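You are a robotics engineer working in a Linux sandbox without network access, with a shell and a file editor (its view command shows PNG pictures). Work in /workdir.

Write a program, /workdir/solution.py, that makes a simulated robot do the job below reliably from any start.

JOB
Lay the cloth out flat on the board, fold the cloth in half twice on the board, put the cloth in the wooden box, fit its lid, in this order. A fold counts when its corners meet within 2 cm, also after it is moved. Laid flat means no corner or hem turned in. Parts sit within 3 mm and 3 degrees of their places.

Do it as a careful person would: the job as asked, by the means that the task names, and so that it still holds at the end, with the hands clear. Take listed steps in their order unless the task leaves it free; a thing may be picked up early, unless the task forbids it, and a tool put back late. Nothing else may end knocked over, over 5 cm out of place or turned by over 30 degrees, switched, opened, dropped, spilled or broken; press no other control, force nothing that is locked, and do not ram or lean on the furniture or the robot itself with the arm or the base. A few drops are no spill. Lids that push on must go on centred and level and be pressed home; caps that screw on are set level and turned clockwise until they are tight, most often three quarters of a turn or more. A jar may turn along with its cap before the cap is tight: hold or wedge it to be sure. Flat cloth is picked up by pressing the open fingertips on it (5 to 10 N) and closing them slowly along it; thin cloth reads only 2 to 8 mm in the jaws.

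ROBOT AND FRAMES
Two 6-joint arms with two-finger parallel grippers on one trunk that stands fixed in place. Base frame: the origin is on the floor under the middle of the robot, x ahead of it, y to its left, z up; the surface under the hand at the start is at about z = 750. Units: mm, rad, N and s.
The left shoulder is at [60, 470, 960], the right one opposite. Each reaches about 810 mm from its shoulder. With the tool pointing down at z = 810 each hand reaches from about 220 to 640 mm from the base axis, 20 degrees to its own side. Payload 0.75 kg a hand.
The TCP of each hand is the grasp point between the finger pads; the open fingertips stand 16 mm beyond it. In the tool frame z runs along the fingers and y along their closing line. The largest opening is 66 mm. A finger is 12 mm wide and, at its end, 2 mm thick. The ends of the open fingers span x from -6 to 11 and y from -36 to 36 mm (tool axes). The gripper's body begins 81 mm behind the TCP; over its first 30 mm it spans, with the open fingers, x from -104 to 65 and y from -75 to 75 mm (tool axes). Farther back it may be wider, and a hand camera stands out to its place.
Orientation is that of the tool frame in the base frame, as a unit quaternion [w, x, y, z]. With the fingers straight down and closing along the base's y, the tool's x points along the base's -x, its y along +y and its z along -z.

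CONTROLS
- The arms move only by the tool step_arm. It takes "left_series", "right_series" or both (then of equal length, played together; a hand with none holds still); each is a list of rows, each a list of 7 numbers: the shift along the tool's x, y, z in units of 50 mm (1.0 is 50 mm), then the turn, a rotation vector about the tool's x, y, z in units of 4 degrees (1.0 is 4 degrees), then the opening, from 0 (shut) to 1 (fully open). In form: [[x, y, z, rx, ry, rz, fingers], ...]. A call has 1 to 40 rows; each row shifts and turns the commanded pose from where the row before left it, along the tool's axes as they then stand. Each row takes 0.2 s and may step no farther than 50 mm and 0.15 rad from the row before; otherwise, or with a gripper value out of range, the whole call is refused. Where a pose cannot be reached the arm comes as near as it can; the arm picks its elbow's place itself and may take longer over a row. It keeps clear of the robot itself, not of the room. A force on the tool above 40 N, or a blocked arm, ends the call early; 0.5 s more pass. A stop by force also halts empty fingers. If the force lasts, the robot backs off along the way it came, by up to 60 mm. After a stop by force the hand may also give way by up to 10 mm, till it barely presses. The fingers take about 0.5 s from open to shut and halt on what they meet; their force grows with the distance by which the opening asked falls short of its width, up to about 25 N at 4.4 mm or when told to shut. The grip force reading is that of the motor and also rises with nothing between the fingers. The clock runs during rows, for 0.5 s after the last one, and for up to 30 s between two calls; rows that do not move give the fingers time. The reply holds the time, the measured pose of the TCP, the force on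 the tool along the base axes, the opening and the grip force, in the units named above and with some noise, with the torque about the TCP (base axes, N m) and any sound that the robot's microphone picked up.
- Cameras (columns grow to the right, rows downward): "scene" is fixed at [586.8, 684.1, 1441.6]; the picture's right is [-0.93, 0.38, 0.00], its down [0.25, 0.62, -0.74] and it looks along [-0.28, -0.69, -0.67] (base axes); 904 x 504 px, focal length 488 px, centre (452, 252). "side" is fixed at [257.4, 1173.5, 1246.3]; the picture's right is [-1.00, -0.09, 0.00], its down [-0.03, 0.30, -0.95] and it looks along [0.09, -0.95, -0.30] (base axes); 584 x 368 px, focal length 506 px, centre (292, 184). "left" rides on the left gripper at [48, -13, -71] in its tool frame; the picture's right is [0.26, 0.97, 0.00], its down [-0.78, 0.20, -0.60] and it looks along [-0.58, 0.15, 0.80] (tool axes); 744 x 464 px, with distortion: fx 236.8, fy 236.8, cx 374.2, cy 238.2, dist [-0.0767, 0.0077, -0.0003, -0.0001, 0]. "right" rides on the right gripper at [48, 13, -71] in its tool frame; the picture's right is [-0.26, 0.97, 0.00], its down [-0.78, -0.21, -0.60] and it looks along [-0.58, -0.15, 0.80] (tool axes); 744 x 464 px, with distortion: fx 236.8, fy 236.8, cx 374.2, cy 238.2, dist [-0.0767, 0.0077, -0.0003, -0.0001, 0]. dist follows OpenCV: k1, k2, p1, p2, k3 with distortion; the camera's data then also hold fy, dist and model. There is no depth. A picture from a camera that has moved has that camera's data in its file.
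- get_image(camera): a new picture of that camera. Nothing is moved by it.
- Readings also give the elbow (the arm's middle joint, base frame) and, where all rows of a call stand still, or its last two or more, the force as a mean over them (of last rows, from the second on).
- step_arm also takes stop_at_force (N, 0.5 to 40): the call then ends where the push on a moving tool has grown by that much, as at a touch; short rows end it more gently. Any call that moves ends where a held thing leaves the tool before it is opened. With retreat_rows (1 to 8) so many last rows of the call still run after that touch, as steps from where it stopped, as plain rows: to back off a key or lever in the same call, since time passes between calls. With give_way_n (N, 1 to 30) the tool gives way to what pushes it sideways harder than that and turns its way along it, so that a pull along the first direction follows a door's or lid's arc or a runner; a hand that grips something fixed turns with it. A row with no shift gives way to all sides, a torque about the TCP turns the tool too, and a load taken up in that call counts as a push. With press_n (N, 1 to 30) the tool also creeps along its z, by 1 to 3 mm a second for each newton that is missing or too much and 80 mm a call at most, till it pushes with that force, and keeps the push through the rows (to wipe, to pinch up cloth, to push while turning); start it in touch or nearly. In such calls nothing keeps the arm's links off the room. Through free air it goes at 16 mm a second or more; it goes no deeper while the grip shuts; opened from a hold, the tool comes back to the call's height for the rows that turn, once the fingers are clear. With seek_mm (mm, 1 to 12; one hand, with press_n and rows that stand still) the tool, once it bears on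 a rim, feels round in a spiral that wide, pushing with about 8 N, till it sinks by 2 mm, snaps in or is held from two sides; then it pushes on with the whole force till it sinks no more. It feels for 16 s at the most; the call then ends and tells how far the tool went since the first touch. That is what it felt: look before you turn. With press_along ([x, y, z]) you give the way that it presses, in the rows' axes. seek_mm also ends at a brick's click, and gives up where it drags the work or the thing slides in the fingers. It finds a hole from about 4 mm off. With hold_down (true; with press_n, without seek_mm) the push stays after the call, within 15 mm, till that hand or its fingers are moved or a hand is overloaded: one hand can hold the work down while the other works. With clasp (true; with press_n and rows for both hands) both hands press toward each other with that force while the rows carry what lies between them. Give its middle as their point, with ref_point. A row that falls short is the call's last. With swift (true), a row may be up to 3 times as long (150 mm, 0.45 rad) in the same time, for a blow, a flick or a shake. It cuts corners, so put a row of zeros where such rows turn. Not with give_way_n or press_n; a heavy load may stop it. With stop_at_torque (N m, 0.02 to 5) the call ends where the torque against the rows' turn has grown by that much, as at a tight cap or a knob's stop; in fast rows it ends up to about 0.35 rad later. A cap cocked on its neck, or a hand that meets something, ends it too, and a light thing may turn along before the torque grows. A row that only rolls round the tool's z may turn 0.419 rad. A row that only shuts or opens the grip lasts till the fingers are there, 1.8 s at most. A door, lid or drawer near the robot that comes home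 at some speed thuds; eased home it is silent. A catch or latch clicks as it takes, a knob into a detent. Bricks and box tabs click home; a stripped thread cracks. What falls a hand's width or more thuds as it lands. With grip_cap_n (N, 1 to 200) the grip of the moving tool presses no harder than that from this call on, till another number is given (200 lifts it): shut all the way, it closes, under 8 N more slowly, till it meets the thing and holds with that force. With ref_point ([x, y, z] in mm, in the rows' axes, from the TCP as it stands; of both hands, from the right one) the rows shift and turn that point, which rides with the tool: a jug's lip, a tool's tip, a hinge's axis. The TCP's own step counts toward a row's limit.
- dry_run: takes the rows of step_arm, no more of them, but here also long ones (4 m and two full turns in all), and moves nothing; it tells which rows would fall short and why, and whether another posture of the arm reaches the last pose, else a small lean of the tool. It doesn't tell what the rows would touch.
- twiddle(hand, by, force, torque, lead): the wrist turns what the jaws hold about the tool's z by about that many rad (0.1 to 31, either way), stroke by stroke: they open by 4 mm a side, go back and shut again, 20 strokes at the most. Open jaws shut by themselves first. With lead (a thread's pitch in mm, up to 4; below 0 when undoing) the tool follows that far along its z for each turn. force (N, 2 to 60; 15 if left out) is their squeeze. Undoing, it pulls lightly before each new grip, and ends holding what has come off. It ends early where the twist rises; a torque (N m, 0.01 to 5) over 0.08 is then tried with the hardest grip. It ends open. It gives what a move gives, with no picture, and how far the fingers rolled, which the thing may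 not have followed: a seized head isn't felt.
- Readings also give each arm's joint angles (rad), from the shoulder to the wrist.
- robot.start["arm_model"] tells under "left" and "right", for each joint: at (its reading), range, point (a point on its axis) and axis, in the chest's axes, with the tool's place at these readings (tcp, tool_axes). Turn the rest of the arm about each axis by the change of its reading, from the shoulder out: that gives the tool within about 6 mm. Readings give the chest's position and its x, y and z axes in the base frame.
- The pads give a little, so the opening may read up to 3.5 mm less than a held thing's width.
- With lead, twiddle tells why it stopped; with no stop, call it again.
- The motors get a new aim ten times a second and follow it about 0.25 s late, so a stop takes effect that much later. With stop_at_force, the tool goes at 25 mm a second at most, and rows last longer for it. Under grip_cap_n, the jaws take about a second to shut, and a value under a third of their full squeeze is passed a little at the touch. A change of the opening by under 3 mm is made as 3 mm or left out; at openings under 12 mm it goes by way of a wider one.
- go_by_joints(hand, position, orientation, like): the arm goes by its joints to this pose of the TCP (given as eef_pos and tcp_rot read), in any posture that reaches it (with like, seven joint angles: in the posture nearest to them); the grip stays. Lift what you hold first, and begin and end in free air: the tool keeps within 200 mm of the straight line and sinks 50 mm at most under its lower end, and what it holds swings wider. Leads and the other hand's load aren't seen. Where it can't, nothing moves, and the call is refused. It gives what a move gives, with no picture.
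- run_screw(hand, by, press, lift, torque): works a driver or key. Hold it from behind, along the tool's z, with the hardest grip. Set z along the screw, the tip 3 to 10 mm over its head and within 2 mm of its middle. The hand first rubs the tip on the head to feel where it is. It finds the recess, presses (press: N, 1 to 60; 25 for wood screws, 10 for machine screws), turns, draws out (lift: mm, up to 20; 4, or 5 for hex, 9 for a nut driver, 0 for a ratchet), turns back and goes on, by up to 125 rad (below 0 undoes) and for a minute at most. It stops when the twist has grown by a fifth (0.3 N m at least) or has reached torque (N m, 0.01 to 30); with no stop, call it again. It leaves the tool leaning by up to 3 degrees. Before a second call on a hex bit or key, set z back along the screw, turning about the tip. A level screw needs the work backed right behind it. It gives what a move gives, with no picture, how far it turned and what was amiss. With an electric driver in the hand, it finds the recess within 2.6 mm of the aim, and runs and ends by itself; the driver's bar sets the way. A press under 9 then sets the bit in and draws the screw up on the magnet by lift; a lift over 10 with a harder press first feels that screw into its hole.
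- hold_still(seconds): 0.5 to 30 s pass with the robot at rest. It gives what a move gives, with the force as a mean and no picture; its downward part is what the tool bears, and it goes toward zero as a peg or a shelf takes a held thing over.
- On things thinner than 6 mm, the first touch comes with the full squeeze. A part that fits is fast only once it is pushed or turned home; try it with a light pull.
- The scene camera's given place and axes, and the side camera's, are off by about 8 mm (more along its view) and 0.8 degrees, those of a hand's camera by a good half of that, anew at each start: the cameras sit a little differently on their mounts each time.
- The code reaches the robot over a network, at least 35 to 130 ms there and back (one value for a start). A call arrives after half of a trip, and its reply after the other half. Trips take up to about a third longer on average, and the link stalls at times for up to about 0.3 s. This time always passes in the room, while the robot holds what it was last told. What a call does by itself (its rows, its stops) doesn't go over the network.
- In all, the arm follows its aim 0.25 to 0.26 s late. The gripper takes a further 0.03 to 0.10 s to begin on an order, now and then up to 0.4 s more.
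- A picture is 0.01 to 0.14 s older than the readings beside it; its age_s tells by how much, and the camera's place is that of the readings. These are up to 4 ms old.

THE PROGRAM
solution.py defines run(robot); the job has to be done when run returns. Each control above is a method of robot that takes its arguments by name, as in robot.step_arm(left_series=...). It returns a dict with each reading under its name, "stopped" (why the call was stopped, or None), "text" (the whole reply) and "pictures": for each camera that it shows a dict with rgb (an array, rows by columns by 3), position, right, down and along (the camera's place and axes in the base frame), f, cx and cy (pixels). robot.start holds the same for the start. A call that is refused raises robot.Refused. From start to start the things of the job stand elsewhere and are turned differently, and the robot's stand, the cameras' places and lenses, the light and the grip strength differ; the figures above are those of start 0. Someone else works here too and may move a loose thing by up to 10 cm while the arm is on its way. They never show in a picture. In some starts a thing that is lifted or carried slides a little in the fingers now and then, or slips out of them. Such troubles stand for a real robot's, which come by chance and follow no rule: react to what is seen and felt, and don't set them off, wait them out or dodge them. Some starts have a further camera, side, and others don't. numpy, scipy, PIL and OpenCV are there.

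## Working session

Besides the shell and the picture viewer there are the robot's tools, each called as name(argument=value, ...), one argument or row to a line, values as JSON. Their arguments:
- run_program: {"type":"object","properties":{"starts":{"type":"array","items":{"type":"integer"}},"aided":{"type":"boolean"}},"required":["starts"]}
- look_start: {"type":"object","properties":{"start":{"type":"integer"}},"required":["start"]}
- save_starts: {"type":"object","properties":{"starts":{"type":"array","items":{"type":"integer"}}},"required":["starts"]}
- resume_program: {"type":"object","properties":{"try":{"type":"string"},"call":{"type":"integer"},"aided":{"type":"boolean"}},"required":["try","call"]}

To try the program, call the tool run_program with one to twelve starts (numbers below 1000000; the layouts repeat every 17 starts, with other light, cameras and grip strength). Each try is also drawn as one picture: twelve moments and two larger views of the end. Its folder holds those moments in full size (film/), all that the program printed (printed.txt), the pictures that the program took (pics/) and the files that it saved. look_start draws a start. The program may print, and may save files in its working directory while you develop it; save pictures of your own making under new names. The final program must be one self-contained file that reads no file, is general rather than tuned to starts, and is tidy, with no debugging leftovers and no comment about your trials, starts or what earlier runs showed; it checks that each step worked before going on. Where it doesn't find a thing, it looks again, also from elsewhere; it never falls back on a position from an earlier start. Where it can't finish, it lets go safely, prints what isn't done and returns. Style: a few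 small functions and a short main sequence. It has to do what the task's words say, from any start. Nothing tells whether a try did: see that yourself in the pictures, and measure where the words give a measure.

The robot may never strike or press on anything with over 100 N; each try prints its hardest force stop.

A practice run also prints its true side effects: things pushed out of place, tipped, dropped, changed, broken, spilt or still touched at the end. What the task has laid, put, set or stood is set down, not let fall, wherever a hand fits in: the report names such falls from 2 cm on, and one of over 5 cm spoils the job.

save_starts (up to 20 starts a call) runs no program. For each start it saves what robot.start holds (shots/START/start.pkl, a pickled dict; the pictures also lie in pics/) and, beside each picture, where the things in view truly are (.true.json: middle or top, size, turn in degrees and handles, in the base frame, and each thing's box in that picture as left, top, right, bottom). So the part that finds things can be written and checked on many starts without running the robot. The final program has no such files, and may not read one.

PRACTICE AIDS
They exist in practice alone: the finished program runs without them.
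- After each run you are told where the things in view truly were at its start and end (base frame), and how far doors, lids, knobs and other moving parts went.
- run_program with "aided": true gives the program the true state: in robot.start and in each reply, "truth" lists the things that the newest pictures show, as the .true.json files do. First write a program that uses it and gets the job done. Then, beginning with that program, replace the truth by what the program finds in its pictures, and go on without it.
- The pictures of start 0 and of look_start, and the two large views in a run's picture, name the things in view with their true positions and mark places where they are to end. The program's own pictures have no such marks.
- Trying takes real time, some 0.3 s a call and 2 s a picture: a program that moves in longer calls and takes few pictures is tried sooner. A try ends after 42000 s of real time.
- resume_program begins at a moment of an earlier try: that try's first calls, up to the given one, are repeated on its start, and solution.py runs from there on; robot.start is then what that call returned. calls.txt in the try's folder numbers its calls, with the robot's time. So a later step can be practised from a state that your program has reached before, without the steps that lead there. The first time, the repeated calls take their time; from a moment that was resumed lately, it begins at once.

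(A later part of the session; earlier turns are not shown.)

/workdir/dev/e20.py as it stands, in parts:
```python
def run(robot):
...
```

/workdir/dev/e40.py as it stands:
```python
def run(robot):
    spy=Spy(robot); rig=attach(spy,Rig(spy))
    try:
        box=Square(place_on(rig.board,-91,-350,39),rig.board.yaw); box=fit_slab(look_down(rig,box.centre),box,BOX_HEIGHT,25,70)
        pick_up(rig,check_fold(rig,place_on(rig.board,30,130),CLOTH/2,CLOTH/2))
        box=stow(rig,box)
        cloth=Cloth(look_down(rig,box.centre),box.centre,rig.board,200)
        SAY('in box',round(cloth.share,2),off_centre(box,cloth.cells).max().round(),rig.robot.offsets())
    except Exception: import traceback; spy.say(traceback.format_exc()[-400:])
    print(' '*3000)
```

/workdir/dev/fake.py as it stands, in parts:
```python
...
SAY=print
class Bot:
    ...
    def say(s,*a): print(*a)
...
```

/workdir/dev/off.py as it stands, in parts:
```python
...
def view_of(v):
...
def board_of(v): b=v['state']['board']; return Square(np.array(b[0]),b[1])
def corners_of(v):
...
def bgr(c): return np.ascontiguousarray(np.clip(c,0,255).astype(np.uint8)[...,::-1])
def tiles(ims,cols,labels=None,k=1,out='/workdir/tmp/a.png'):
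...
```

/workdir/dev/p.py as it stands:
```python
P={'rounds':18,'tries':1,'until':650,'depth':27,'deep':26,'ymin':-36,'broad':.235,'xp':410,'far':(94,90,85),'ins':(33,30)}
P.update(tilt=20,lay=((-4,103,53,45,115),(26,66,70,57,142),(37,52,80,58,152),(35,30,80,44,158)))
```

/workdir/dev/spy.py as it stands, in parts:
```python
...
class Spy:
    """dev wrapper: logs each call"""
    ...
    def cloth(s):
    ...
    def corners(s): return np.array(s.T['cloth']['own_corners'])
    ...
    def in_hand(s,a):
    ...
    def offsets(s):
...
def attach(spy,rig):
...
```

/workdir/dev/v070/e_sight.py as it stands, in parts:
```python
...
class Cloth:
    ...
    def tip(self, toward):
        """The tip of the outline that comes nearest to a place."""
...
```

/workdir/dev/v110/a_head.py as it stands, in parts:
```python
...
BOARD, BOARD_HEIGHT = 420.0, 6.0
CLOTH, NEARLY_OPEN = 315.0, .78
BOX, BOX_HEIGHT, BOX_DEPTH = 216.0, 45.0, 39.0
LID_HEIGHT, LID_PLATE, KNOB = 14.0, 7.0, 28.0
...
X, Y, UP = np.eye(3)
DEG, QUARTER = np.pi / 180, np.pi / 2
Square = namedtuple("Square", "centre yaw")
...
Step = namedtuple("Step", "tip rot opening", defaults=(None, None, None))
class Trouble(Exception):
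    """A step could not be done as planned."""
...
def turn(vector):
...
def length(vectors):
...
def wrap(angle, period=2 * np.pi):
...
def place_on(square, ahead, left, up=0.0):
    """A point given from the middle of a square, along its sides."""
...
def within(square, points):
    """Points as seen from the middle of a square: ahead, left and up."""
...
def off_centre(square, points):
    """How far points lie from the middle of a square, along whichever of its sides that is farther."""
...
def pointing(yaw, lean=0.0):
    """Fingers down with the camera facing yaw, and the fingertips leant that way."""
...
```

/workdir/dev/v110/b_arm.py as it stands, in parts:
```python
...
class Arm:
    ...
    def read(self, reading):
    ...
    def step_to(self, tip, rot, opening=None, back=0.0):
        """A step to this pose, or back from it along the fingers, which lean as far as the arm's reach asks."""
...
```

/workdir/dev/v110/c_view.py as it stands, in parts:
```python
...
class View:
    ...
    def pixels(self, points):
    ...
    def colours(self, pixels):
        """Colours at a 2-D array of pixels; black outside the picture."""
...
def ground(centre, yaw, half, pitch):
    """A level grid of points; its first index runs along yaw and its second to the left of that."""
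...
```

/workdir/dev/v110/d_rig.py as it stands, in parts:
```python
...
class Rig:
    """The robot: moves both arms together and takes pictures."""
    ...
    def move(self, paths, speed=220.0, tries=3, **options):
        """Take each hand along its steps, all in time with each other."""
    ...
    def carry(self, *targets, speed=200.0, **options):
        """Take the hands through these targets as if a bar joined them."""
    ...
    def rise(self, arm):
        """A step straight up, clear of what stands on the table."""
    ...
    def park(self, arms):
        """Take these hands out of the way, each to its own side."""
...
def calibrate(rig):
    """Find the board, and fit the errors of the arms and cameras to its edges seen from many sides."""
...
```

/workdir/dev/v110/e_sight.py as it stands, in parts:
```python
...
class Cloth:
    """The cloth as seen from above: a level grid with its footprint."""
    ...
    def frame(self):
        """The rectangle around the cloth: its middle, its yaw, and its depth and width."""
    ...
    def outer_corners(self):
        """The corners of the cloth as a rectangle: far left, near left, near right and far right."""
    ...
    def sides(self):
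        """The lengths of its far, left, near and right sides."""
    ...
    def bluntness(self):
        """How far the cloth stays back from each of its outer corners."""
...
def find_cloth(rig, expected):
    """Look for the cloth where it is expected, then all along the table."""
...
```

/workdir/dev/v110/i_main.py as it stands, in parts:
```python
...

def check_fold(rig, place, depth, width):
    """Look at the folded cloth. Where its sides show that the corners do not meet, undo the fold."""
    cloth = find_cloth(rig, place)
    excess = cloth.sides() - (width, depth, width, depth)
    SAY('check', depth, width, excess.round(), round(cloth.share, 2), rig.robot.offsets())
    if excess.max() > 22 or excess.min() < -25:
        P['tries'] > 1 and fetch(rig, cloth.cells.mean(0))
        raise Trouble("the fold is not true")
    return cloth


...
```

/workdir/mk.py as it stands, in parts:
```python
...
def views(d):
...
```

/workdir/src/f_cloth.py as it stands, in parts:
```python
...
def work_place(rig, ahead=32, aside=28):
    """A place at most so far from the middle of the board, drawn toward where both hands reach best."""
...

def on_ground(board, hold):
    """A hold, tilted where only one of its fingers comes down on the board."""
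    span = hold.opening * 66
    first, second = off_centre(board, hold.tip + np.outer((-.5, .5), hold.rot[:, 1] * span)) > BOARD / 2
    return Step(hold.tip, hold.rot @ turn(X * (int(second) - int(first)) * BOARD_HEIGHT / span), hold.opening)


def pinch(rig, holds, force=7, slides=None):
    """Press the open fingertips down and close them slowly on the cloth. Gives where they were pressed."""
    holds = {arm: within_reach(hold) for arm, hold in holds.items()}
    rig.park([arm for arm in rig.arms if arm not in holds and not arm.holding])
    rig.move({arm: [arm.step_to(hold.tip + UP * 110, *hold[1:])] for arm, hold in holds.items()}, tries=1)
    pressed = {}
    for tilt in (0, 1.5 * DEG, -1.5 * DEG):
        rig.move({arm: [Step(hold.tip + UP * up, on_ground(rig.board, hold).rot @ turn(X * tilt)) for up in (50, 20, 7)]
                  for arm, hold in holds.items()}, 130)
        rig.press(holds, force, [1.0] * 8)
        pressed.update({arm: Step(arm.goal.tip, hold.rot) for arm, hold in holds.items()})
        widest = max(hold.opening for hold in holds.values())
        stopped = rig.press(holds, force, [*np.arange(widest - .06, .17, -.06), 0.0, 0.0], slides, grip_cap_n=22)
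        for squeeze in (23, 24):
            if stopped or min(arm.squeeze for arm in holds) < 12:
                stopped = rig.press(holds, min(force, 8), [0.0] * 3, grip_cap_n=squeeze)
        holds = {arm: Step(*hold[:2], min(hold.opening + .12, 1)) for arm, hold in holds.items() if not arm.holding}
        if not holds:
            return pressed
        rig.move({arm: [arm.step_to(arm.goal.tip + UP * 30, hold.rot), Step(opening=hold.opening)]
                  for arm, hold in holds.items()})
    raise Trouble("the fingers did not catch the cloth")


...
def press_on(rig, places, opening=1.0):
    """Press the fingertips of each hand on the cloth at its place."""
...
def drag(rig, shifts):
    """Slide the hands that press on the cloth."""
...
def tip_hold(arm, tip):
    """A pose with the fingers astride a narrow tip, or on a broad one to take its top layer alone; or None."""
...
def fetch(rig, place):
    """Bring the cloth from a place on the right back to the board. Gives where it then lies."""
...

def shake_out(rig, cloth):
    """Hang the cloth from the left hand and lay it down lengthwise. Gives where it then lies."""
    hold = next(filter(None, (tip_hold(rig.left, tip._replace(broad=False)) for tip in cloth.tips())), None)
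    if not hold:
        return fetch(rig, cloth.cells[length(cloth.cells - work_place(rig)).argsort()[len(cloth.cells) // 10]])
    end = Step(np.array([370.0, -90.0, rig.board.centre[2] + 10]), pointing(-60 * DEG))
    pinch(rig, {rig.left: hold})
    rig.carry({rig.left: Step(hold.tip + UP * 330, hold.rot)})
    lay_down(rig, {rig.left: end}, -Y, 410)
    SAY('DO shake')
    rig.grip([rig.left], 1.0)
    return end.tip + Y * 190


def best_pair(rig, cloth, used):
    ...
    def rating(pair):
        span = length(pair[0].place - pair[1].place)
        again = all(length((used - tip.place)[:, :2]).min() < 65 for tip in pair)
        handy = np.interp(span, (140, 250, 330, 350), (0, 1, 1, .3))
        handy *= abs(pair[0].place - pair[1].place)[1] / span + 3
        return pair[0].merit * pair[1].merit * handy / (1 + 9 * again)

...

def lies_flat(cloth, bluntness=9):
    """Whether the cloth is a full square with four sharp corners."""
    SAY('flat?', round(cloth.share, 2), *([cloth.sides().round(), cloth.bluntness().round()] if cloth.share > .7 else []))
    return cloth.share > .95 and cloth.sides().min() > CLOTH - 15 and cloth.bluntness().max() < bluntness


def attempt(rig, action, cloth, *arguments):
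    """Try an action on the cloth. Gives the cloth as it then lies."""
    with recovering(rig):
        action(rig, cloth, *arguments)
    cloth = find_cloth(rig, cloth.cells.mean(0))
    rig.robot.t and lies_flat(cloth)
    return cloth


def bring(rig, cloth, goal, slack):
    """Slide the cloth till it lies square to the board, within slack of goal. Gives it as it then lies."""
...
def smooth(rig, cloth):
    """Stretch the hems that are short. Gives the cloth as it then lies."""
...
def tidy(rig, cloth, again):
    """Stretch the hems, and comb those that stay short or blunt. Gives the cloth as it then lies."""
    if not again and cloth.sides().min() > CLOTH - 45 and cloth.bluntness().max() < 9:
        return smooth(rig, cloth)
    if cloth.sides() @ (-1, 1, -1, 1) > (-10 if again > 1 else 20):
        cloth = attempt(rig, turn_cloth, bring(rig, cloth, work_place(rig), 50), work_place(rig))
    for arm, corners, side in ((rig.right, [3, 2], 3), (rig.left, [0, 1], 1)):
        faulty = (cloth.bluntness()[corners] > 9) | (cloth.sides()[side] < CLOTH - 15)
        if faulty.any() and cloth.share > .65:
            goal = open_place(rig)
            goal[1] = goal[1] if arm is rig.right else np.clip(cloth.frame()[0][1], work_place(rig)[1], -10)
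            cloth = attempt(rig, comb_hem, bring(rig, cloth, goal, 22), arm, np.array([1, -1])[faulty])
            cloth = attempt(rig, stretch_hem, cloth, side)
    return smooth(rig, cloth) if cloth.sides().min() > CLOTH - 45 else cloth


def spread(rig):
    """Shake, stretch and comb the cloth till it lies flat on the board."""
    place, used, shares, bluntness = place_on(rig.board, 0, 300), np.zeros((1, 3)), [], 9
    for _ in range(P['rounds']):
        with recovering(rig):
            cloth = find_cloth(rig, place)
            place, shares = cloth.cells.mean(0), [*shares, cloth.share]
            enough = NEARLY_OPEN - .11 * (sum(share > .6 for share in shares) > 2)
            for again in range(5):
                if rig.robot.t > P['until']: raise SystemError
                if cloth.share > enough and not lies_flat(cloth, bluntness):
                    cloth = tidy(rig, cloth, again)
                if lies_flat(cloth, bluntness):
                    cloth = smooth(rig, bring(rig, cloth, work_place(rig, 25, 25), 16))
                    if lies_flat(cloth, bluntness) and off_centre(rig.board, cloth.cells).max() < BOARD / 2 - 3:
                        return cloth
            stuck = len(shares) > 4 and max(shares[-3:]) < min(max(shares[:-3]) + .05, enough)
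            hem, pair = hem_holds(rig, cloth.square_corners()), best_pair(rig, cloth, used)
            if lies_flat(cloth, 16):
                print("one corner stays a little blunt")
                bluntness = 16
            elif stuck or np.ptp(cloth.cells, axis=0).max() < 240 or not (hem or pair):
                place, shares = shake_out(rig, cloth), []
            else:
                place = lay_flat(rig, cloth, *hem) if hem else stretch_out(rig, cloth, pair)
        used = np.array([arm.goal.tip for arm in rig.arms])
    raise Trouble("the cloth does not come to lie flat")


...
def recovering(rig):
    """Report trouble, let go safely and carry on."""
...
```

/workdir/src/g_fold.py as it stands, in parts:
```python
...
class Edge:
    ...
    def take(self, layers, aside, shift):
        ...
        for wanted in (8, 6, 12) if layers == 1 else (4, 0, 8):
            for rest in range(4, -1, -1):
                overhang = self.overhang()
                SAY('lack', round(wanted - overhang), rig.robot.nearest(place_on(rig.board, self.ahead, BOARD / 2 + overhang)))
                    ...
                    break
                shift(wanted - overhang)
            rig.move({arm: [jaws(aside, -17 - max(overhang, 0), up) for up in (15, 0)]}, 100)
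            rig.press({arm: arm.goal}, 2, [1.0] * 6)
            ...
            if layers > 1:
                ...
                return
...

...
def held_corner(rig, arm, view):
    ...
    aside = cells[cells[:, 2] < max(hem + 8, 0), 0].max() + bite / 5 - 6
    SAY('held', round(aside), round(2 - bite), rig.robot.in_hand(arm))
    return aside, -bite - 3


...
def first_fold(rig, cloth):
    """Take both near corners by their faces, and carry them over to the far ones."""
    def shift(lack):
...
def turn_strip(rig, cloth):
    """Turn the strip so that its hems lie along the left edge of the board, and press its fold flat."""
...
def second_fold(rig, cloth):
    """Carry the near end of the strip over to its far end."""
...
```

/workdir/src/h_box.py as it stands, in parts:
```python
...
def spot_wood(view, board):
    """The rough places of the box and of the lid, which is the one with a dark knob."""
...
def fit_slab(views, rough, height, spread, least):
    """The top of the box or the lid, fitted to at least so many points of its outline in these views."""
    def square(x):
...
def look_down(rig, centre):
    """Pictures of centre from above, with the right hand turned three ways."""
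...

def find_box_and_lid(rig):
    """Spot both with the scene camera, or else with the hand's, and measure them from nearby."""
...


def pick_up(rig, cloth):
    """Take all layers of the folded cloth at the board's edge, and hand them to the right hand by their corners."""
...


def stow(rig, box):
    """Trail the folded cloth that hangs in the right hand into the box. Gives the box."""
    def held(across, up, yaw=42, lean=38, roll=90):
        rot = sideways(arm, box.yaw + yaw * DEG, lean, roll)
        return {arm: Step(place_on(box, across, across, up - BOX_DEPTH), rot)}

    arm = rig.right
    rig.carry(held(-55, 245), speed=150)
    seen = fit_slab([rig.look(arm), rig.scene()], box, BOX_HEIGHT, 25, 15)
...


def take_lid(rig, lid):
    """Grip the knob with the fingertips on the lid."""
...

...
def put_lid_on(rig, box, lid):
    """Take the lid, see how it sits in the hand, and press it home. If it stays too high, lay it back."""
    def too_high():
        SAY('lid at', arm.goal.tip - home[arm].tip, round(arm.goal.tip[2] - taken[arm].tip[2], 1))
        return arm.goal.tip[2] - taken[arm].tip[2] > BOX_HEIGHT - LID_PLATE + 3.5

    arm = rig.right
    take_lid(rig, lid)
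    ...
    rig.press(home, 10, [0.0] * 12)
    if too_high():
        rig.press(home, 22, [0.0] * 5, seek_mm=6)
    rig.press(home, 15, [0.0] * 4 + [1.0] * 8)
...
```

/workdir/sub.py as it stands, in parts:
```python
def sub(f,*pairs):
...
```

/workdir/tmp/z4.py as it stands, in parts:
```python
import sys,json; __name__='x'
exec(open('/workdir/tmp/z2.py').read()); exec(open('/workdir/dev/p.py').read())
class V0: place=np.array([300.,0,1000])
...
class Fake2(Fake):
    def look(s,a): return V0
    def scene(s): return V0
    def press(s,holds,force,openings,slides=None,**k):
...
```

View /workdir/tmp/a.png

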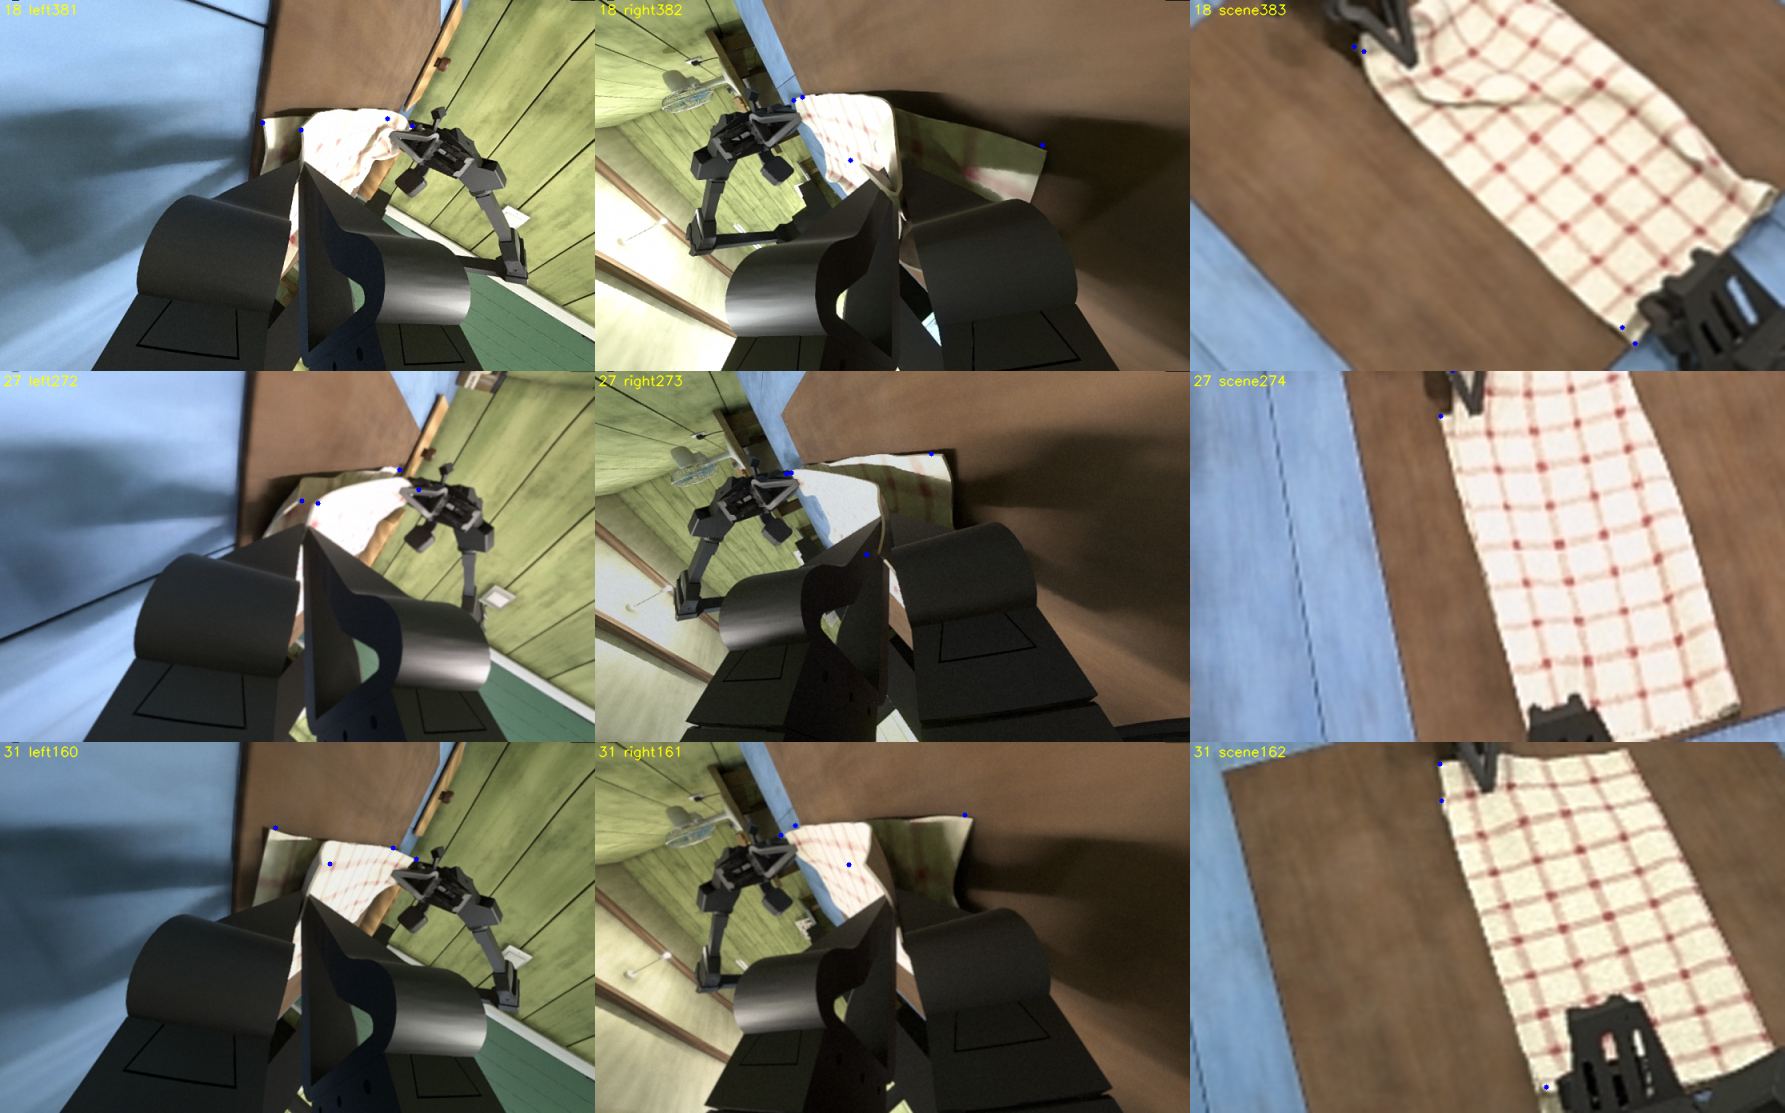

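```bash
cd /workdir && cp -r src dev/v113 && cat sub.py && python - <<'E'
from sub import sub
F='src/f_cloth.py'
sub(F,'''        rig.move({arm: [Step(hold.tip + UP * up, on_ground(rig.board, hold).rot @ turn(X * tilt)) for up in (50, 20, 7)]
                  for arm, hold in holds.items()}, 130)''','''        rig.move({arm: [Step(hold.tip + UP * up, hold.rot @ turn(X * (tilt or slope(rig.board, hold)))) for up in (50, 20, 7)]
                  for arm, hold in holds.items()}, 130)''',
('def on_ground','def pinch'),'''def slope(board, hold):
    """The tilt that a hold needs where only one of its fingers comes down on the board."""
    span = hold.opening * 66
    first, second = off_centre(board, hold.tip + np.outer((-.5, .5), hold.rot[:, 1] * span)) > BOARD / 2
    return (int(second) - int(first)) * BOARD_HEIGHT / span


''',
'''        holds = {arm: Step(*hold[:2], min(hold.opening + .12, 1)) for arm, hold in holds.items() if not arm.holding}''',
'''        holds = {arm: Step(*hold[:2], min(hold.opening + .12, 1)) for arm, hold in holds.items()
                 if not arm.holding or arm.width > 24}''',
'''        rig.move({arm: [arm.step_to(arm.goal.tip + UP * 30, hold.rot), Step(opening=hold.opening)]
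                  for arm, hold in holds.items()})''','''        rig.move({arm: [arm.step_to(arm.goal.tip + UP * 30, hold.rot, min(arm.width / 50, 1)), Step(opening=hold.opening)]
                  for arm, hold in holds.items()})''',
'''def shake_out(rig, cloth):
    """Hang the cloth from the left hand and lay it down lengthwise. Gives where it then lies."""
    hold = next(filter(None, (tip_hold(rig.left, tip._replace(broad=False)) for tip in cloth.tips())), None)
''','''def is_near(places, tip):
    return length((places - tip.place)[:, :2]).min() < 65


def shake_out(rig, cloth, used):
    """Hang the cloth from the left hand by a tip not just used, and lay it down lengthwise. Gives where it lies."""
    tips = sorted(cloth.tips(), key=lambda tip: is_near(used, tip) - 2 * tip.merit)
    hold = next(filter(None, (tip_hold(rig.left, tip._replace(broad=False)) for tip in tips)), None)
''',
'''        again = all(length((used - tip.place)[:, :2]).min() < 65 for tip in pair)
''','''        again = all(is_near(used, tip) for tip in pair)
        beyond = np.cross(pair[0].place - pair[1].place, cloth.cells - pair[1].place)[:, 2] > 0
        diagonal = cloth.share > .58 and abs(beyond.mean() - .5) < .17
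''','(1 + 9 * again)','(1 + 9 * again + 9 * diagonal)',
'shake_out(rig, cloth), []','shake_out(rig, cloth, used), []',
'''        cloth = attempt(rig, turn_cloth, bring(rig, cloth, work_place(rig), 50), work_place(rig))
''','''        cloth = smooth(rig, attempt(rig, turn_cloth, bring(rig, cloth, work_place(rig), 50), work_place(rig)))
''',
('def lies_flat','def attempt'),'''def lies_flat(cloth, slack=0):
    """Whether the cloth is a full square with four sharp corners."""
    SAY('flat?', round(cloth.share, 2), *([cloth.sides().round(), cloth.bluntness().round()] if cloth.share > .7 else []))
    return (cloth.share > .95 - slack / CLOTH and cloth.sides().min() > CLOTH - 15 - slack
            and cloth.bluntness().max() < 9 + slack)


''',
'place, used, shares, bluntness = place_on(rig.board, 0, 300), np.zeros((1, 3)), [], 9','place, used, shares, slack = place_on(rig.board, 0, 300), np.zeros((1, 3)), [], 0',
'if cloth.share > enough and not lies_flat(cloth, bluntness)','if cloth.share > enough and not lies_flat(cloth, slack)',
'                if lies_flat(cloth, bluntness):','                if lies_flat(cloth, slack):',
'if lies_flat(cloth, bluntness) and off','if lies_flat(cloth, slack) and off',
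'if lies_flat(cloth, 16):','if lies_flat(cloth, 8):','bluntness = 16','slack = 8')
G='src/g_fold.py'
sub(G,'''            for rest in range(4, -1, -1):
                overhang''','''            lack = 0
            for rest in range(4, -1, -1):
                overhang''',
'''                shift(wanted - overhang)
''','''                lack = (wanted - overhang) / (2 if (wanted - overhang) * lack < 0 else 1)
                shift(lack)
''')
E
grep -n "in box" runs/11[0-3]_start*/printed.txt | cut -c1-260
```

```text
def sub(f,*pairs):
    p='/workdir/'+f; s=open(p).read()
    for a,b in zip(pairs[::2],pairs[1::2]):
        if isinstance(a,tuple):
            i=s.index(a[0]); j=s.index(a[1],i) if a[1] else len(s); s=s[:i]+b+s[j:]
        else:
            assert s.count(a)==1,(f,a,s.count(a)); s=s.replace(a,b)
    open(p,'w').write(s)
runs/110_start7/printed.txt:76:#334 t=647.5 real=1366 in box 0.23 106.0 [151. 157. 154. 156.] OFF [8, 11, 13, 21, 23, 32] [[333, -320, 762], [339, -329, 757], [351, -335, 758], [358, -340, 756]] open=0.25 top=784.0
runs/112_start5/printed.txt:12:#337 t=640.9 real=345 in box 0.25 100.0 OFF [1, 4, 7, 9, 12, 13] [[446, -342, 751], [449, -339, 749], [453, -333, 747], [454, -332, 746]] open=0.26 top=765.0
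runs/113_start18/printed.txt:114:#538 t=1093.3 real=3487 in box 0.26 98.0 [160. 158. 160. 160.] OFF [11, 11, 13, 15, 20, 21] [[427, -400, 742], [425, -421, 741], [420, -413, 748], [425, -405, 754]] open=0.27 top=762.0
runs/113_start19/printed.txt:113:#487 t=994.9 real=3256 in box 0.25 99.0 [160. 159. 156. 157.] OFF [2, 7, 9, 12, 14, 19] [[402, -290, 756], [410, -289, 747], [412, -289, 745], [416, -295, 744]] open=0.26 top=764.0
runs/113_start27/printed.txt:94:#410 t=823.9 real=2680 in box 0.25 106.0 [159. 161. 158. 163.] OFF [5, 14, 18, 19, 27, 32] [[435, -303, 749], [447, -329, 765], [446, -318, 749], [436, -308, 752]] open=0.25 top=780.0
runs/113_start29/printed.txt:83:#369 t=749.7 real=2520 in box 0.23 111.0 [154. 154. 154. 152.] OFF [9, 9, 19, 23, 27, 30] [[413, -353, 741], [418, -358, 747], [431, -377, 742], [430, -373, 750]] open=0.24 top=786.0
runs/113_start31/printed.txt:70:#295 t=610.9 real=2120 in box 0.24 95.0 [160. 146. 160. 156.] OFF [2, 3, 5, 5, 7, 10] [[427, -353, 745], [426, -354, 755], [428, -354, 752], [427, -355, 750]] open=0.25 top=770.0
runs/113_start32/printed.txt:92:#428 t=850.8 real=3068 in box 0.25 95.0 [159. 160. 159. 158.] OFF [3, 4, 5, 6, 7, 8] [[354, -401, 743], [354, -407, 745], [353, -404, 746], [348, -402, 748]] open=0.26 top=768.0
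```

```bash
cd /workdir && cat > tmp/k2.py <<'E'
exec(open('/workdir/dev/off.py').read())
ims=[];L=[]
for d in sorted(glob.glob(f'runs/{sys.argv[1]}_start*')):
    d=d[5:]
    import re
    m=re.findall(r'#(\d+) .*in box',open(f'runs/{d}/printed.txt').read())
    for n in map(int,m):
        V=[v for v in mk.views(d) if n-7<=v['n']<=n and 'look_down' in v['where']][-3:]; v=V[-1]; B=board_of(v); b=v['T']['wooden box']
        box=Square(np.array(b['centre'])+B.centre-v['T']['board']['top']+UP*22,wrap(b['yaw']*DEG,QUARTER))
        C=Cloth([view_of(v) for v in V],box.centre,B,200); w=within(box,C.cells)
        print(d,w.min(0)[:2],w.max(0)[:2],'yaw',round((C.frame()[1]-box.yaw)/DEG),within(box,corners_of(v)).astype(int).tolist())
        ims.append(bgr(view_of(V[1]).colours(view_of(V[1]).pixels(ground(box.centre-UP*30,box.yaw,150,.8))))[::-1,::-1].copy()); L.append(d)
tiles(ims,4,L)
E
python tmp/k2.py '11[23]'; grep -h -A2 "pinch/press" runs/11[03]_start*/log.txt | grep -oP 'w=\K[\d.]+ g=(1[2-9]|2\d)' | awk '{print int($1/4)*4}' | sort -n | uniq -c
```

```text
112_start5 [-66.  -82.9] [97.3 87.4] yaw 3 [[83, 81, -32], [86, 83, -34], [91, 89, -36], [92, 90, -37]]
113_start18 [-70.7 -65.1] [91.  97.3] yaw 1 [[88, 98, -37], [86, 77, -38], [81, 85, -31], [86, 93, -25]]
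113_start19 [-67.4 -74.9] [99.  93.5] yaw 4 [[76, 92, -24], [84, 93, -33], [86, 93, -35], [90, 87, -36]]
113_start27 [-58.7 -87.4] [105.6  79.1] yaw 2 [[90, 78, -38], [98, 51, -22], [99, 62, -38], [90, 73, -35]]
113_start29 [-54.5 -92.4] [108.9  75.8] yaw 4 [[83, 78, -35], [87, 72, -29], [98, 52, -34], [98, 56, -26]]
113_start31 [-63.1 -77.1] [93.4 90.3] yaw 3 [[80, 89, -38], [79, 88, -28], [81, 88, -31], [80, 87, -33]]
113_start32 [-74.  -84.5] [91.1 78.2] yaw 2 [[84, 81, -38], [85, 75, -36], [84, 78, -35], [79, 79, -33]]
    253 0
     34 4
     25 8
      2 12
      1 40
      1 44
      4 48
```

View /workdir/tmp/a.png

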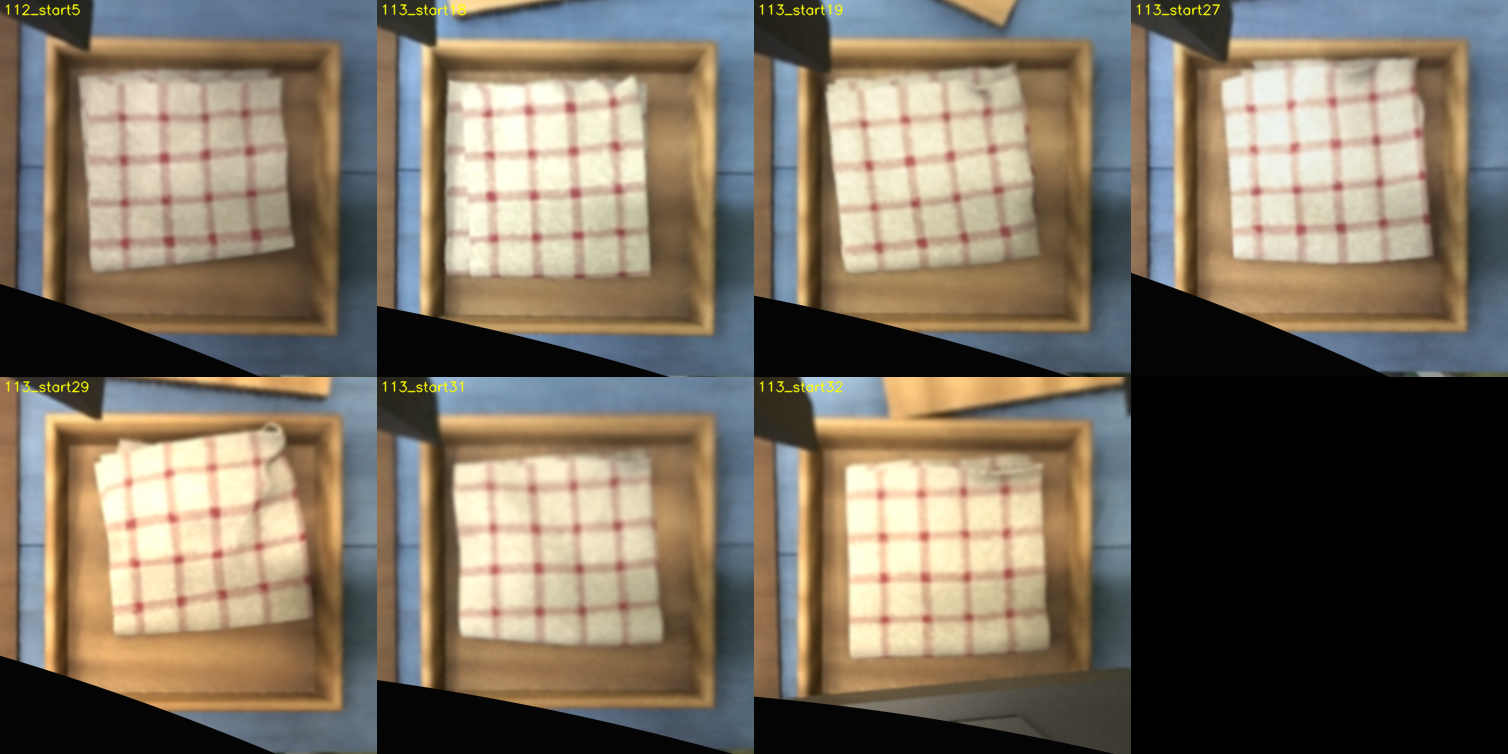

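```bash
cd /workdir && python - <<'E'
from sub import sub
H='src/h_box.py'
sub(H,('def find_box_and_lid','def pick_up'),'''def find_box_and_lid(rig, *known):
    """Measure both from nearby: where they were, or else where the scene camera or the hand's spots them."""
    def guesses():
        yield from known
        rig.park(rig.arms)
        yield spot_wood(rig.scene(), rig.board)
        for left in (-380, -480, -280):
            rig.move({rig.right: [rig.right.step_to(place_on(rig.board, 40, left), pointing(QUARTER), 1.0, 380)]})
            yield spot_wood(rig.look(rig.right), rig.board)

    rig.park([rig.left])
    for box, lid in guesses():
        try:
            return [fit_slab(look_down(rig, rough.centre), rough, height, 25, 105)
                    for rough, height in ((box, BOX_HEIGHT), (lid, LID_PLATE))]
        except Trouble as trouble:
            print(trouble)
    raise Trouble("the box and its lid are not in view")


def clear_of_robot(rig, box, lid):
    """Where the box stands partly under the robot's base plate, draw it out by its far wall. Gives box and lid."""
    lack = min(166 - min(place_on(box, -BOX / 2, side * BOX / 2)[0] for side in (1, -1)), 38)
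    if lack < 2:
        return box, lid
    arm, rot = rig.right, pointing(box.yaw)
    rig.move({arm: [arm.step_to(place_on(box, 60, 0, up), rot, 1.0) for up in (120, 30)]})
    rig.carry(*({arm: Step(place_on(box, ahead, 0, up), rot)} for ahead, up in (
        (70, -18), (97 + lack, -18), (70 + lack, -18), (70 + lack, 40))), speed=50)
    return find_box_and_lid(rig, (Square(place_on(box, lack, 0), box.yaw), lid))


''',
'''        return {arm: Step(place_on(box, across, across, up - BOX_DEPTH), rot)}''','''        return {arm: Step(place_on(box, across - 8 * (across > -50), across, up - BOX_DEPTH), rot)}''',
'''def take_lid(''','''def settle(rig, box):
    """Look into the box, and draw the cloth to its middle if it leans on a wall. Gives the cloth."""
    for rest in (2, 1, 0):
        cloth = Cloth(look_down(rig, box.centre), box.centre, rig.board, 200)
        if cloth.share < .15 or off_centre(box, cloth.frame()[0]) > 60:
            raise Trouble("the cloth is not in the box")
        SAY('in box', round(cloth.share, 2), off_centre(box, cloth.cells).max().round(), cloth.sides().round(), rig.robot.offsets())
        if off_centre(box, cloth.cells).max() < P['rim'] or not rest:
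            return cloth
        press_on(rig, {rig.right: cloth.frame()[0] + Y * 20})
        drag(rig, {rig.right: (box.centre - cloth.frame()[0]) * (X + Y)})


def take_lid(''',
('    def too_high','    arm = rig.right\n    take_lid'),'''    def too_high():
        SAY('lid at', arm.goal.tip - home[arm].tip, round(arm.goal.tip[2] - taken[arm].tip[2], 1))
        return arm.goal.tip[2] - taken[arm].tip[2] - (BOX_HEIGHT - LID_PLATE)

''',
'''    if too_high():
        rig.press(home, 22''','''    if too_high() > 3.5:
        rig.press(home, 22''',
'''    if too_high():
        grip_knob''','''    if abs(too_high()) > 3.5:
        grip_knob''',
'If it stays too high, lay it back.','If it does not seat, lay it back.')
sub('src/i_main.py',('def check_fold',None),'''def close_ups(rig, places):
    """A picture from straight above each of these places."""
    rots = {arm: pointing(-arm.side * QUARTER, -12 * DEG) for arm in places}
    rig.park([arm for arm in rig.arms if arm not in places])
    rig.move({arm: [rig.rise(arm), arm.step_to(place + UP * 220 - rots[arm] @ arm.mount[0], rots[arm], 1.0), Step(), Step()]
              for arm, place in places.items()})
    return [rig.look(arm) for arm in places]


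def check_fold(rig, place, depth, width):
    """Look at the folded cloth. Where its sides show that the corners do not meet, undo the fold."""
    cloth = find_cloth(rig, place)
    excess = cloth.sides() - (width, depth, width, depth)
    if depth < 200: rig.scene(); close_ups(rig, dict(zip(rig.arms[:1 + (width > 200)], cloth.outer_corners()[::3])))
    SAY('check', depth, width, excess.round(), round(cloth.share, 2), rig.robot.offsets())
    if excess.max() > 22 or excess.min() < -25:
        P['tries'] > 1 and fetch(rig, cloth.cells.mean(0))
        raise Trouble("the fold is not true")
    return cloth


def fold_twice(rig, cloth):
    """Fold the flat cloth to a strip, and the strip to a square. Gives where that then lies."""
    first_fold(rig, cloth)
    place = turn_strip(rig, check_fold(rig, work_place(rig), CLOTH / 2, CLOTH))
    second_fold(rig, check_fold(rig, place, CLOTH, CLOTH / 2))
    return place + X * 30


def pack_cloth(rig):
    """Spread and fold the cloth and put it in the box. Gives the box and the lid."""
    for _ in range(P['tries']):
        with recovering(rig):
            place = fold_twice(rig, spread(rig))
            box, lid = clear_of_robot(rig, *find_box_and_lid(rig))
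            pick_up(rig, check_fold(rig, place, CLOTH / 2, CLOTH / 2))
            box = stow(rig, box)
            settle(rig, box)
            return box, lid
    raise Trouble("the cloth could not be folded and put away")


def close_box(rig, places):
    for _ in range(3):
        with recovering(rig):
            places = find_box_and_lid(rig, places)
            return put_lid_on(rig, *places)
    raise Trouble("the lid is not on")


def main(rig):
    calibrate(rig)
    close_box(rig, pack_cloth(rig))
    rig.park(rig.arms)
''')
sub('src/g_fold.py','''    SAY('held', round(aside), round(2 - bite), rig.robot.in_hand(arm))
''','''    SAY('held', round(aside), round(2 - bite), rig.robot.in_hand(arm))
''')
open('dev/p.py','a').write("P.update(rim=96)\n")
open('dev/e41.py','w').write('''def run(robot):
    spy=Spy(robot); rig=attach(spy,Rig(spy))
    try:
        calibrate(rig); close_box(rig, clear_of_robot(rig, *find_box_and_lid(rig))); rig.park(rig.arms)
    except Exception: import traceback; spy.say(traceback.format_exc()[-700:])
    print(' '*3000)
''')
E
cat tmp/z4.py | head -60; cat dev/fake.py | head -50; ./mk.py dev/p.py+dev/e41.py
```

```text
import sys,json; __name__='x'
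exec(open('/workdir/tmp/z2.py').read()); exec(open('/workdir/dev/p.py').read())
class V0: place=np.array([300.,0,1000])
Bot.in_hand=Bot.offsets=lambda *a:0
class Fake2(Fake):
    def look(s,a): return V0
    def scene(s): return V0
    def press(s,holds,force,openings,slides=None,**k):
        Fake.press(s,holds,force,openings)
        for a in holds:
            if slides:
                a.goal=Step(a.goal.tip+slides[a]*sum(o>0 for o in openings),a.goal.rot)
                if not a.reaches(*a.goal[:2]): print('UNREACHED press',a.name,a.goal.tip,end=' ')
grip_knob=lambda r:0; Cloth=lambda *a:C; held_corner=lambda *a:(25,-25); fit_slab=lambda v,r,*a:r
_lc=lower_corner; lower_corner=lambda r,a,w:_lc(r,a,w)-w*45
Edge.overhang=lambda e:(e.rig.move({e.arm:[e.jaws(90,-50,90),e.jaws(90,-40,45)]}),5)[1]; shut_on_cloth=lambda *a:1
for n in range(17):
    if n==4: n=21
    f=glob.glob(f'/workdir/shots/{n}/pics/*scene.true.json')[0]; T=json.load(open(f)); T={t['name']:t for t in (T if isinstance(T,list) else T['things'])}
    g=lambda t:t['yaw']*DEG
    rig=Fake2(S[0]); z=rig.board.centre[2]; B=rig.board=Square(np.array([*T['board']['top'][:2],z]),wrap(g(T['board']),QUARTER)); print(n,B.centre[:2],round(B.yaw/DEG),end=' ')
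    w=work_place(rig); yaw=B.yaw/DEG
    box=Square(place_on(B,-91,-350,39),B.yaw); lid=Square(np.array([*T['wooden lid']['centre'][:2],z+8]),wrap(g(T['wooden lid']),QUARTER))
    def attempt(rig,action,cloth,*a):
        action(rig,cloth,*a)
        if action is slide_cloth: return put(*a[0][:2],yaw,cloth.frame()[2])
        if action is turn_cloth: return put(*a[0][:2],yaw,cloth.frame()[2][::-1])
        return cloth
    def flat(): return put(*w[:2],yaw,(315,315))
    def two():
        goal=place_on(B,0,max(72,P['ymin']-B.centre[1]))
        p=turn_strip(rig,put(445,goal[1]-20,yaw,(157,320))); second_fold(rig,put(p[0],p[1],yaw,(315,160)))
    def three():
        p=place_on(B,np.clip(418-place_on(B,0,170)[0],-25,45)+25,150)
        pick_up(rig,put(*p[:2],yaw,(160,160))); stow(rig,box)
    def comb():
        c=tidy(rig,put(*w[:2],yaw,(298,298)),1); bring(rig,put(*open_place(rig)[:2],yaw,(315,315)),work_place(rig,25,25),16)
    def rot(): turn_cloth(rig,flat(),w)
    def s0(): stretch_hem(rig,flat(),0)
    def s1(): stretch_hem(rig,flat(),1)
    def s2(): stretch_hem(rig,flat(),2)
    def s3(): stretch_hem(rig,flat(),3)
    def one(): first_fold(rig,flat())
    for f in (comb,rot,s0,s1,s2,s3,one,two,three,lambda:put_lid_on(rig,box,lid)):
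        try: f()
        except Trouble as t:
            if 'knob' not in str(t) and 'home' not in str(t): print('\n   ',f.__name__,t,[x.name+':'+x.line[:30] for x in traceback.extract_tb(t.__traceback__)[2:-1] if x.name[0]!='<'][-3:],end=' ')
    print()
"""kinematic stand-in for the rig"""
exec(open('/workdir/dev/off.py').read())
import traceback
SAY=print
class Bot:
    Refused=KeyError; t=1
    def both(s,*a): pass
    def inspect(s,*a): pass
    def say(s,*a): print(*a)
    def nearest(s,p): return np.zeros(3)
    def corners(s): return np.zeros((4,3))
class Fake(Rig):
    def __init__(s,v):
        s.robot=Bot(); s.arms=s.left,s.right=[arm_of(v,n) for n in('left','right')]; s.board=board_of(v)
        for a in s.arms: a.goal=Step(*a.pose()); a.opening=1.; a.squeeze=20; a.width=66; a.planned=a.aim=a.joints
    def move(s,paths,speed=220,tries=3,**k):
        for a,steps in paths.items():
            for st in steps:
                if st.opening is not None: a.opening=st.opening; a.squeeze=1
                if st.tip is not None:
                    if not a.reaches(*st[:2]): print('  UNREACHED',a.name,st.tip,traceback.extract_stack()[-2].name)
                    a.goal=st; a.joints=a.solve(*st[:2])
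    def press(s,holds,force,openings,slide=0,**k):
        for a in holds: a.opening=openings[-1]; a.width=3.; a.squeeze=20
    def feel_board(s,arms): pass
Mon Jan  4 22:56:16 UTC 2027
```

run_program(
  starts=[32],
  aided=true,
)

```text
start 32: the program ran to its end; ended at 62 s after 35 calls; force stops 1, the hardest at 50 N; side effects: cloth box is still touched; picture: runs/114_start32/film.png
truly, at the start (base frame, mm): cloth middle [402.0, 185.0, 754.0], its own corners [[368.0, 258.0, 737.0], [312.0, 191.0, 746.0], [514.0, 163.0, 737.0], [408.0, 263.0, 738.0]], 25% lying open; board top [374.0, -134.0, 742.0], turned -94.0 degrees; cloth box top [259.0, -473.0, 742.0], turned -95.0 degrees; wooden lid middle [501.0, -541.0, 758.0], turned -176.0 degrees; wooden box middle [259.0, -473.0, 759.0], turned -95.0 degrees
truly, at the end (base frame, mm): cloth middle [402.0, 185.0, 754.0], its own corners [[368.0, 258.0, 737.0], [312.0, 191.0, 746.0], [514.0, 163.0, 737.0], [408.0, 263.0, 738.0]], 25% lying open; board top [374.0, -134.0, 742.0], turned -94.0 degrees; cloth box top [260.0, -473.0, 742.0], turned -95.0 degrees; wooden lid middle [501.0, -541.0, 758.0], turned -176.0 degrees; wooden box middle [260.0, -473.0, 759.0], turned -95.0 degrees; orris jar middle [733.0, -502.0, 774.0], turned -106.0 degrees; vetiver jar middle [726.0, -597.0, 783.0], turned -115.0 degrees; cassia jar middle [740.0, -403.0, 791.0], turned -113.0 degrees; sage jar middle [727.0, -315.0, 783.0], turned -92.0 degrees
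```

```bash
cd /workdir && ./lg 114_start32 28 40 | cut -c1-330; cut -c1-200 runs/114_start32/printed.txt | head -30
```

```text
28 find_box_and_lid/look_down t=50.8 
 r [503.3 -551.5 975.7] e=[-0.1 -0.2 -0.6] F=[-8.3, 1.7, -1.0] w=65.9 g=0.1 lean=0 tilt=-0.2 face=60
29 pic right find_box_and_lid/look_down/look
30 find_box_and_lid/look_down t=53.6 
 r [503. -552.3 976.3] e=[-0.4 -1. -0. ] F=[-1.8, 1.3, -1.5] w=65.9 g=0.1 lean=0 tilt=-0.1 face=-0
31 pic right find_box_and_lid/look_down/look
32 find_box_and_lid/look_down t=56.5 
 r [502.7 -551.8 976.3] e=[-0.7 -0.5 -0. ] F=[-4.2, 0.6, -1.6] w=65.9 g=0.0 lean=-0 tilt=0.1 face=-60
33 pic right find_box_and_lid/look_down/look
## fit [-0. -0.1 -3.1 0.7] 205 [502.2 -552.7 740.2] 3.6
34 clear_of_robot t=59.6 
 r [323. -489.9 805. ] e=[0.1 -0.3 1.2] F=[1.2, -0.2, 3.3] w=65.9 g=0.0 lean=0 tilt=0.1 face=-6
35 clear_of_robot/carry t=62.3 stopped in row 11 (right hand): the force on the tool passed its limit at 50 N (the readings are from after the stop); the commanded pose is now the measured one
 r [344.5 -491.8 756.2] e=[-9.9 1.2 -57.6] F=[1.6, -0.9, 3.3] w=65.9 g=0.0 lean=-3 tilt=-0.0 face=-6
## t
 rig.carry(*({arm: Step(place_on(box, ahead, 0, up), rot)} for ahead, up in (
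 ~~~~~~~~~^^^^^^^^^^^^^^^^^^^^^^^^^^^^^^^^^^^^^^^^^^^^^^^^^^^^^^^^^^^^^^^^^^^
 (70, -18), (97 + lack, -18), (70 + lack, -18), (70 + lack, 40))), speed=50)
 ^^^^^^^^^^^^^^^^^^^^^^^^^^^^^^^^^^^^^^^^^^^^^^^^^^^^^^^^^^^^^^^^^^^^^^^^^^^
 File "solution.py", line 433, in carry
 self.move(paths, speed, **options)
 ~~~~~~~~~^^^^^^^^^^^^^^^^^^^^^^^^^
 File "solution.py", line 413, in move
 raise Trouble(stopped)
<run_path>.Trouble: stopped in row 11 (right hand): the force on the tool passed its limit at 50 N (the readings are from after the stop); the commanded pose is now the measured one

#27 t=45.9 real=62 fit [-0.2 -0.4 -1.8 -0. ] 154 [ 263.2 -483.2  773.7] -6.1 [[368, 258, 737], [312, 191, 746], [514, 163, 737], [408, 263, 738]] open=0.25 top=803.0
#33 t=56.5 real=73 fit [-0.  -0.1 -3.1  0.7] 205 [ 502.2 -552.7  740.2] 3.6 [[368, 258, 737], [312, 191, 746], [514, 163, 737], [408, 263, 738]] open=0.25 top=803.0
#35 t=62.3 real=79 t
    rig.carry(*({arm: Step(place_on(box, ahead, 0, up), rot)} for ahead, up in (
    ~~~~~~~~~^^^^^^^^^^^^^^^^^^^^^^^^^^^^^^^^^^^^^^^^^^^^^^^^^^^^^^^^^^^^^^^^^^^
        (70, -18), (97 + lack, -18), (70 + lack, -18), (70 + lack, 40))), speed=50)
        ^^^^^^^^^^^^^^^^^^^^^^^^^^^^^^^^^^^^^^^^^^^^^^^^^^^^^^^^^^^^^^^^^^^^^^^^^^^
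  File "solution.py", line 433, in carry
    self.move(paths, speed, **options)
    ~~~~~~~~~^^^^^^^^^^^^^^^^^^^^^^^^^
  File "solution.py", line 413, in move
    raise Trouble(stopped)
<run_path>.Trouble: stopped in row 11 (right hand): the force on the tool passed its limit at 50 N (the readings are from after the stop); the commanded pose is now the measured one
 [[368, 258, 737], [312, 191, 746], [514, 163, 737], [408, 263, 738]] open=0.25 top=803.0
                                                                                                                                                                                                        
```

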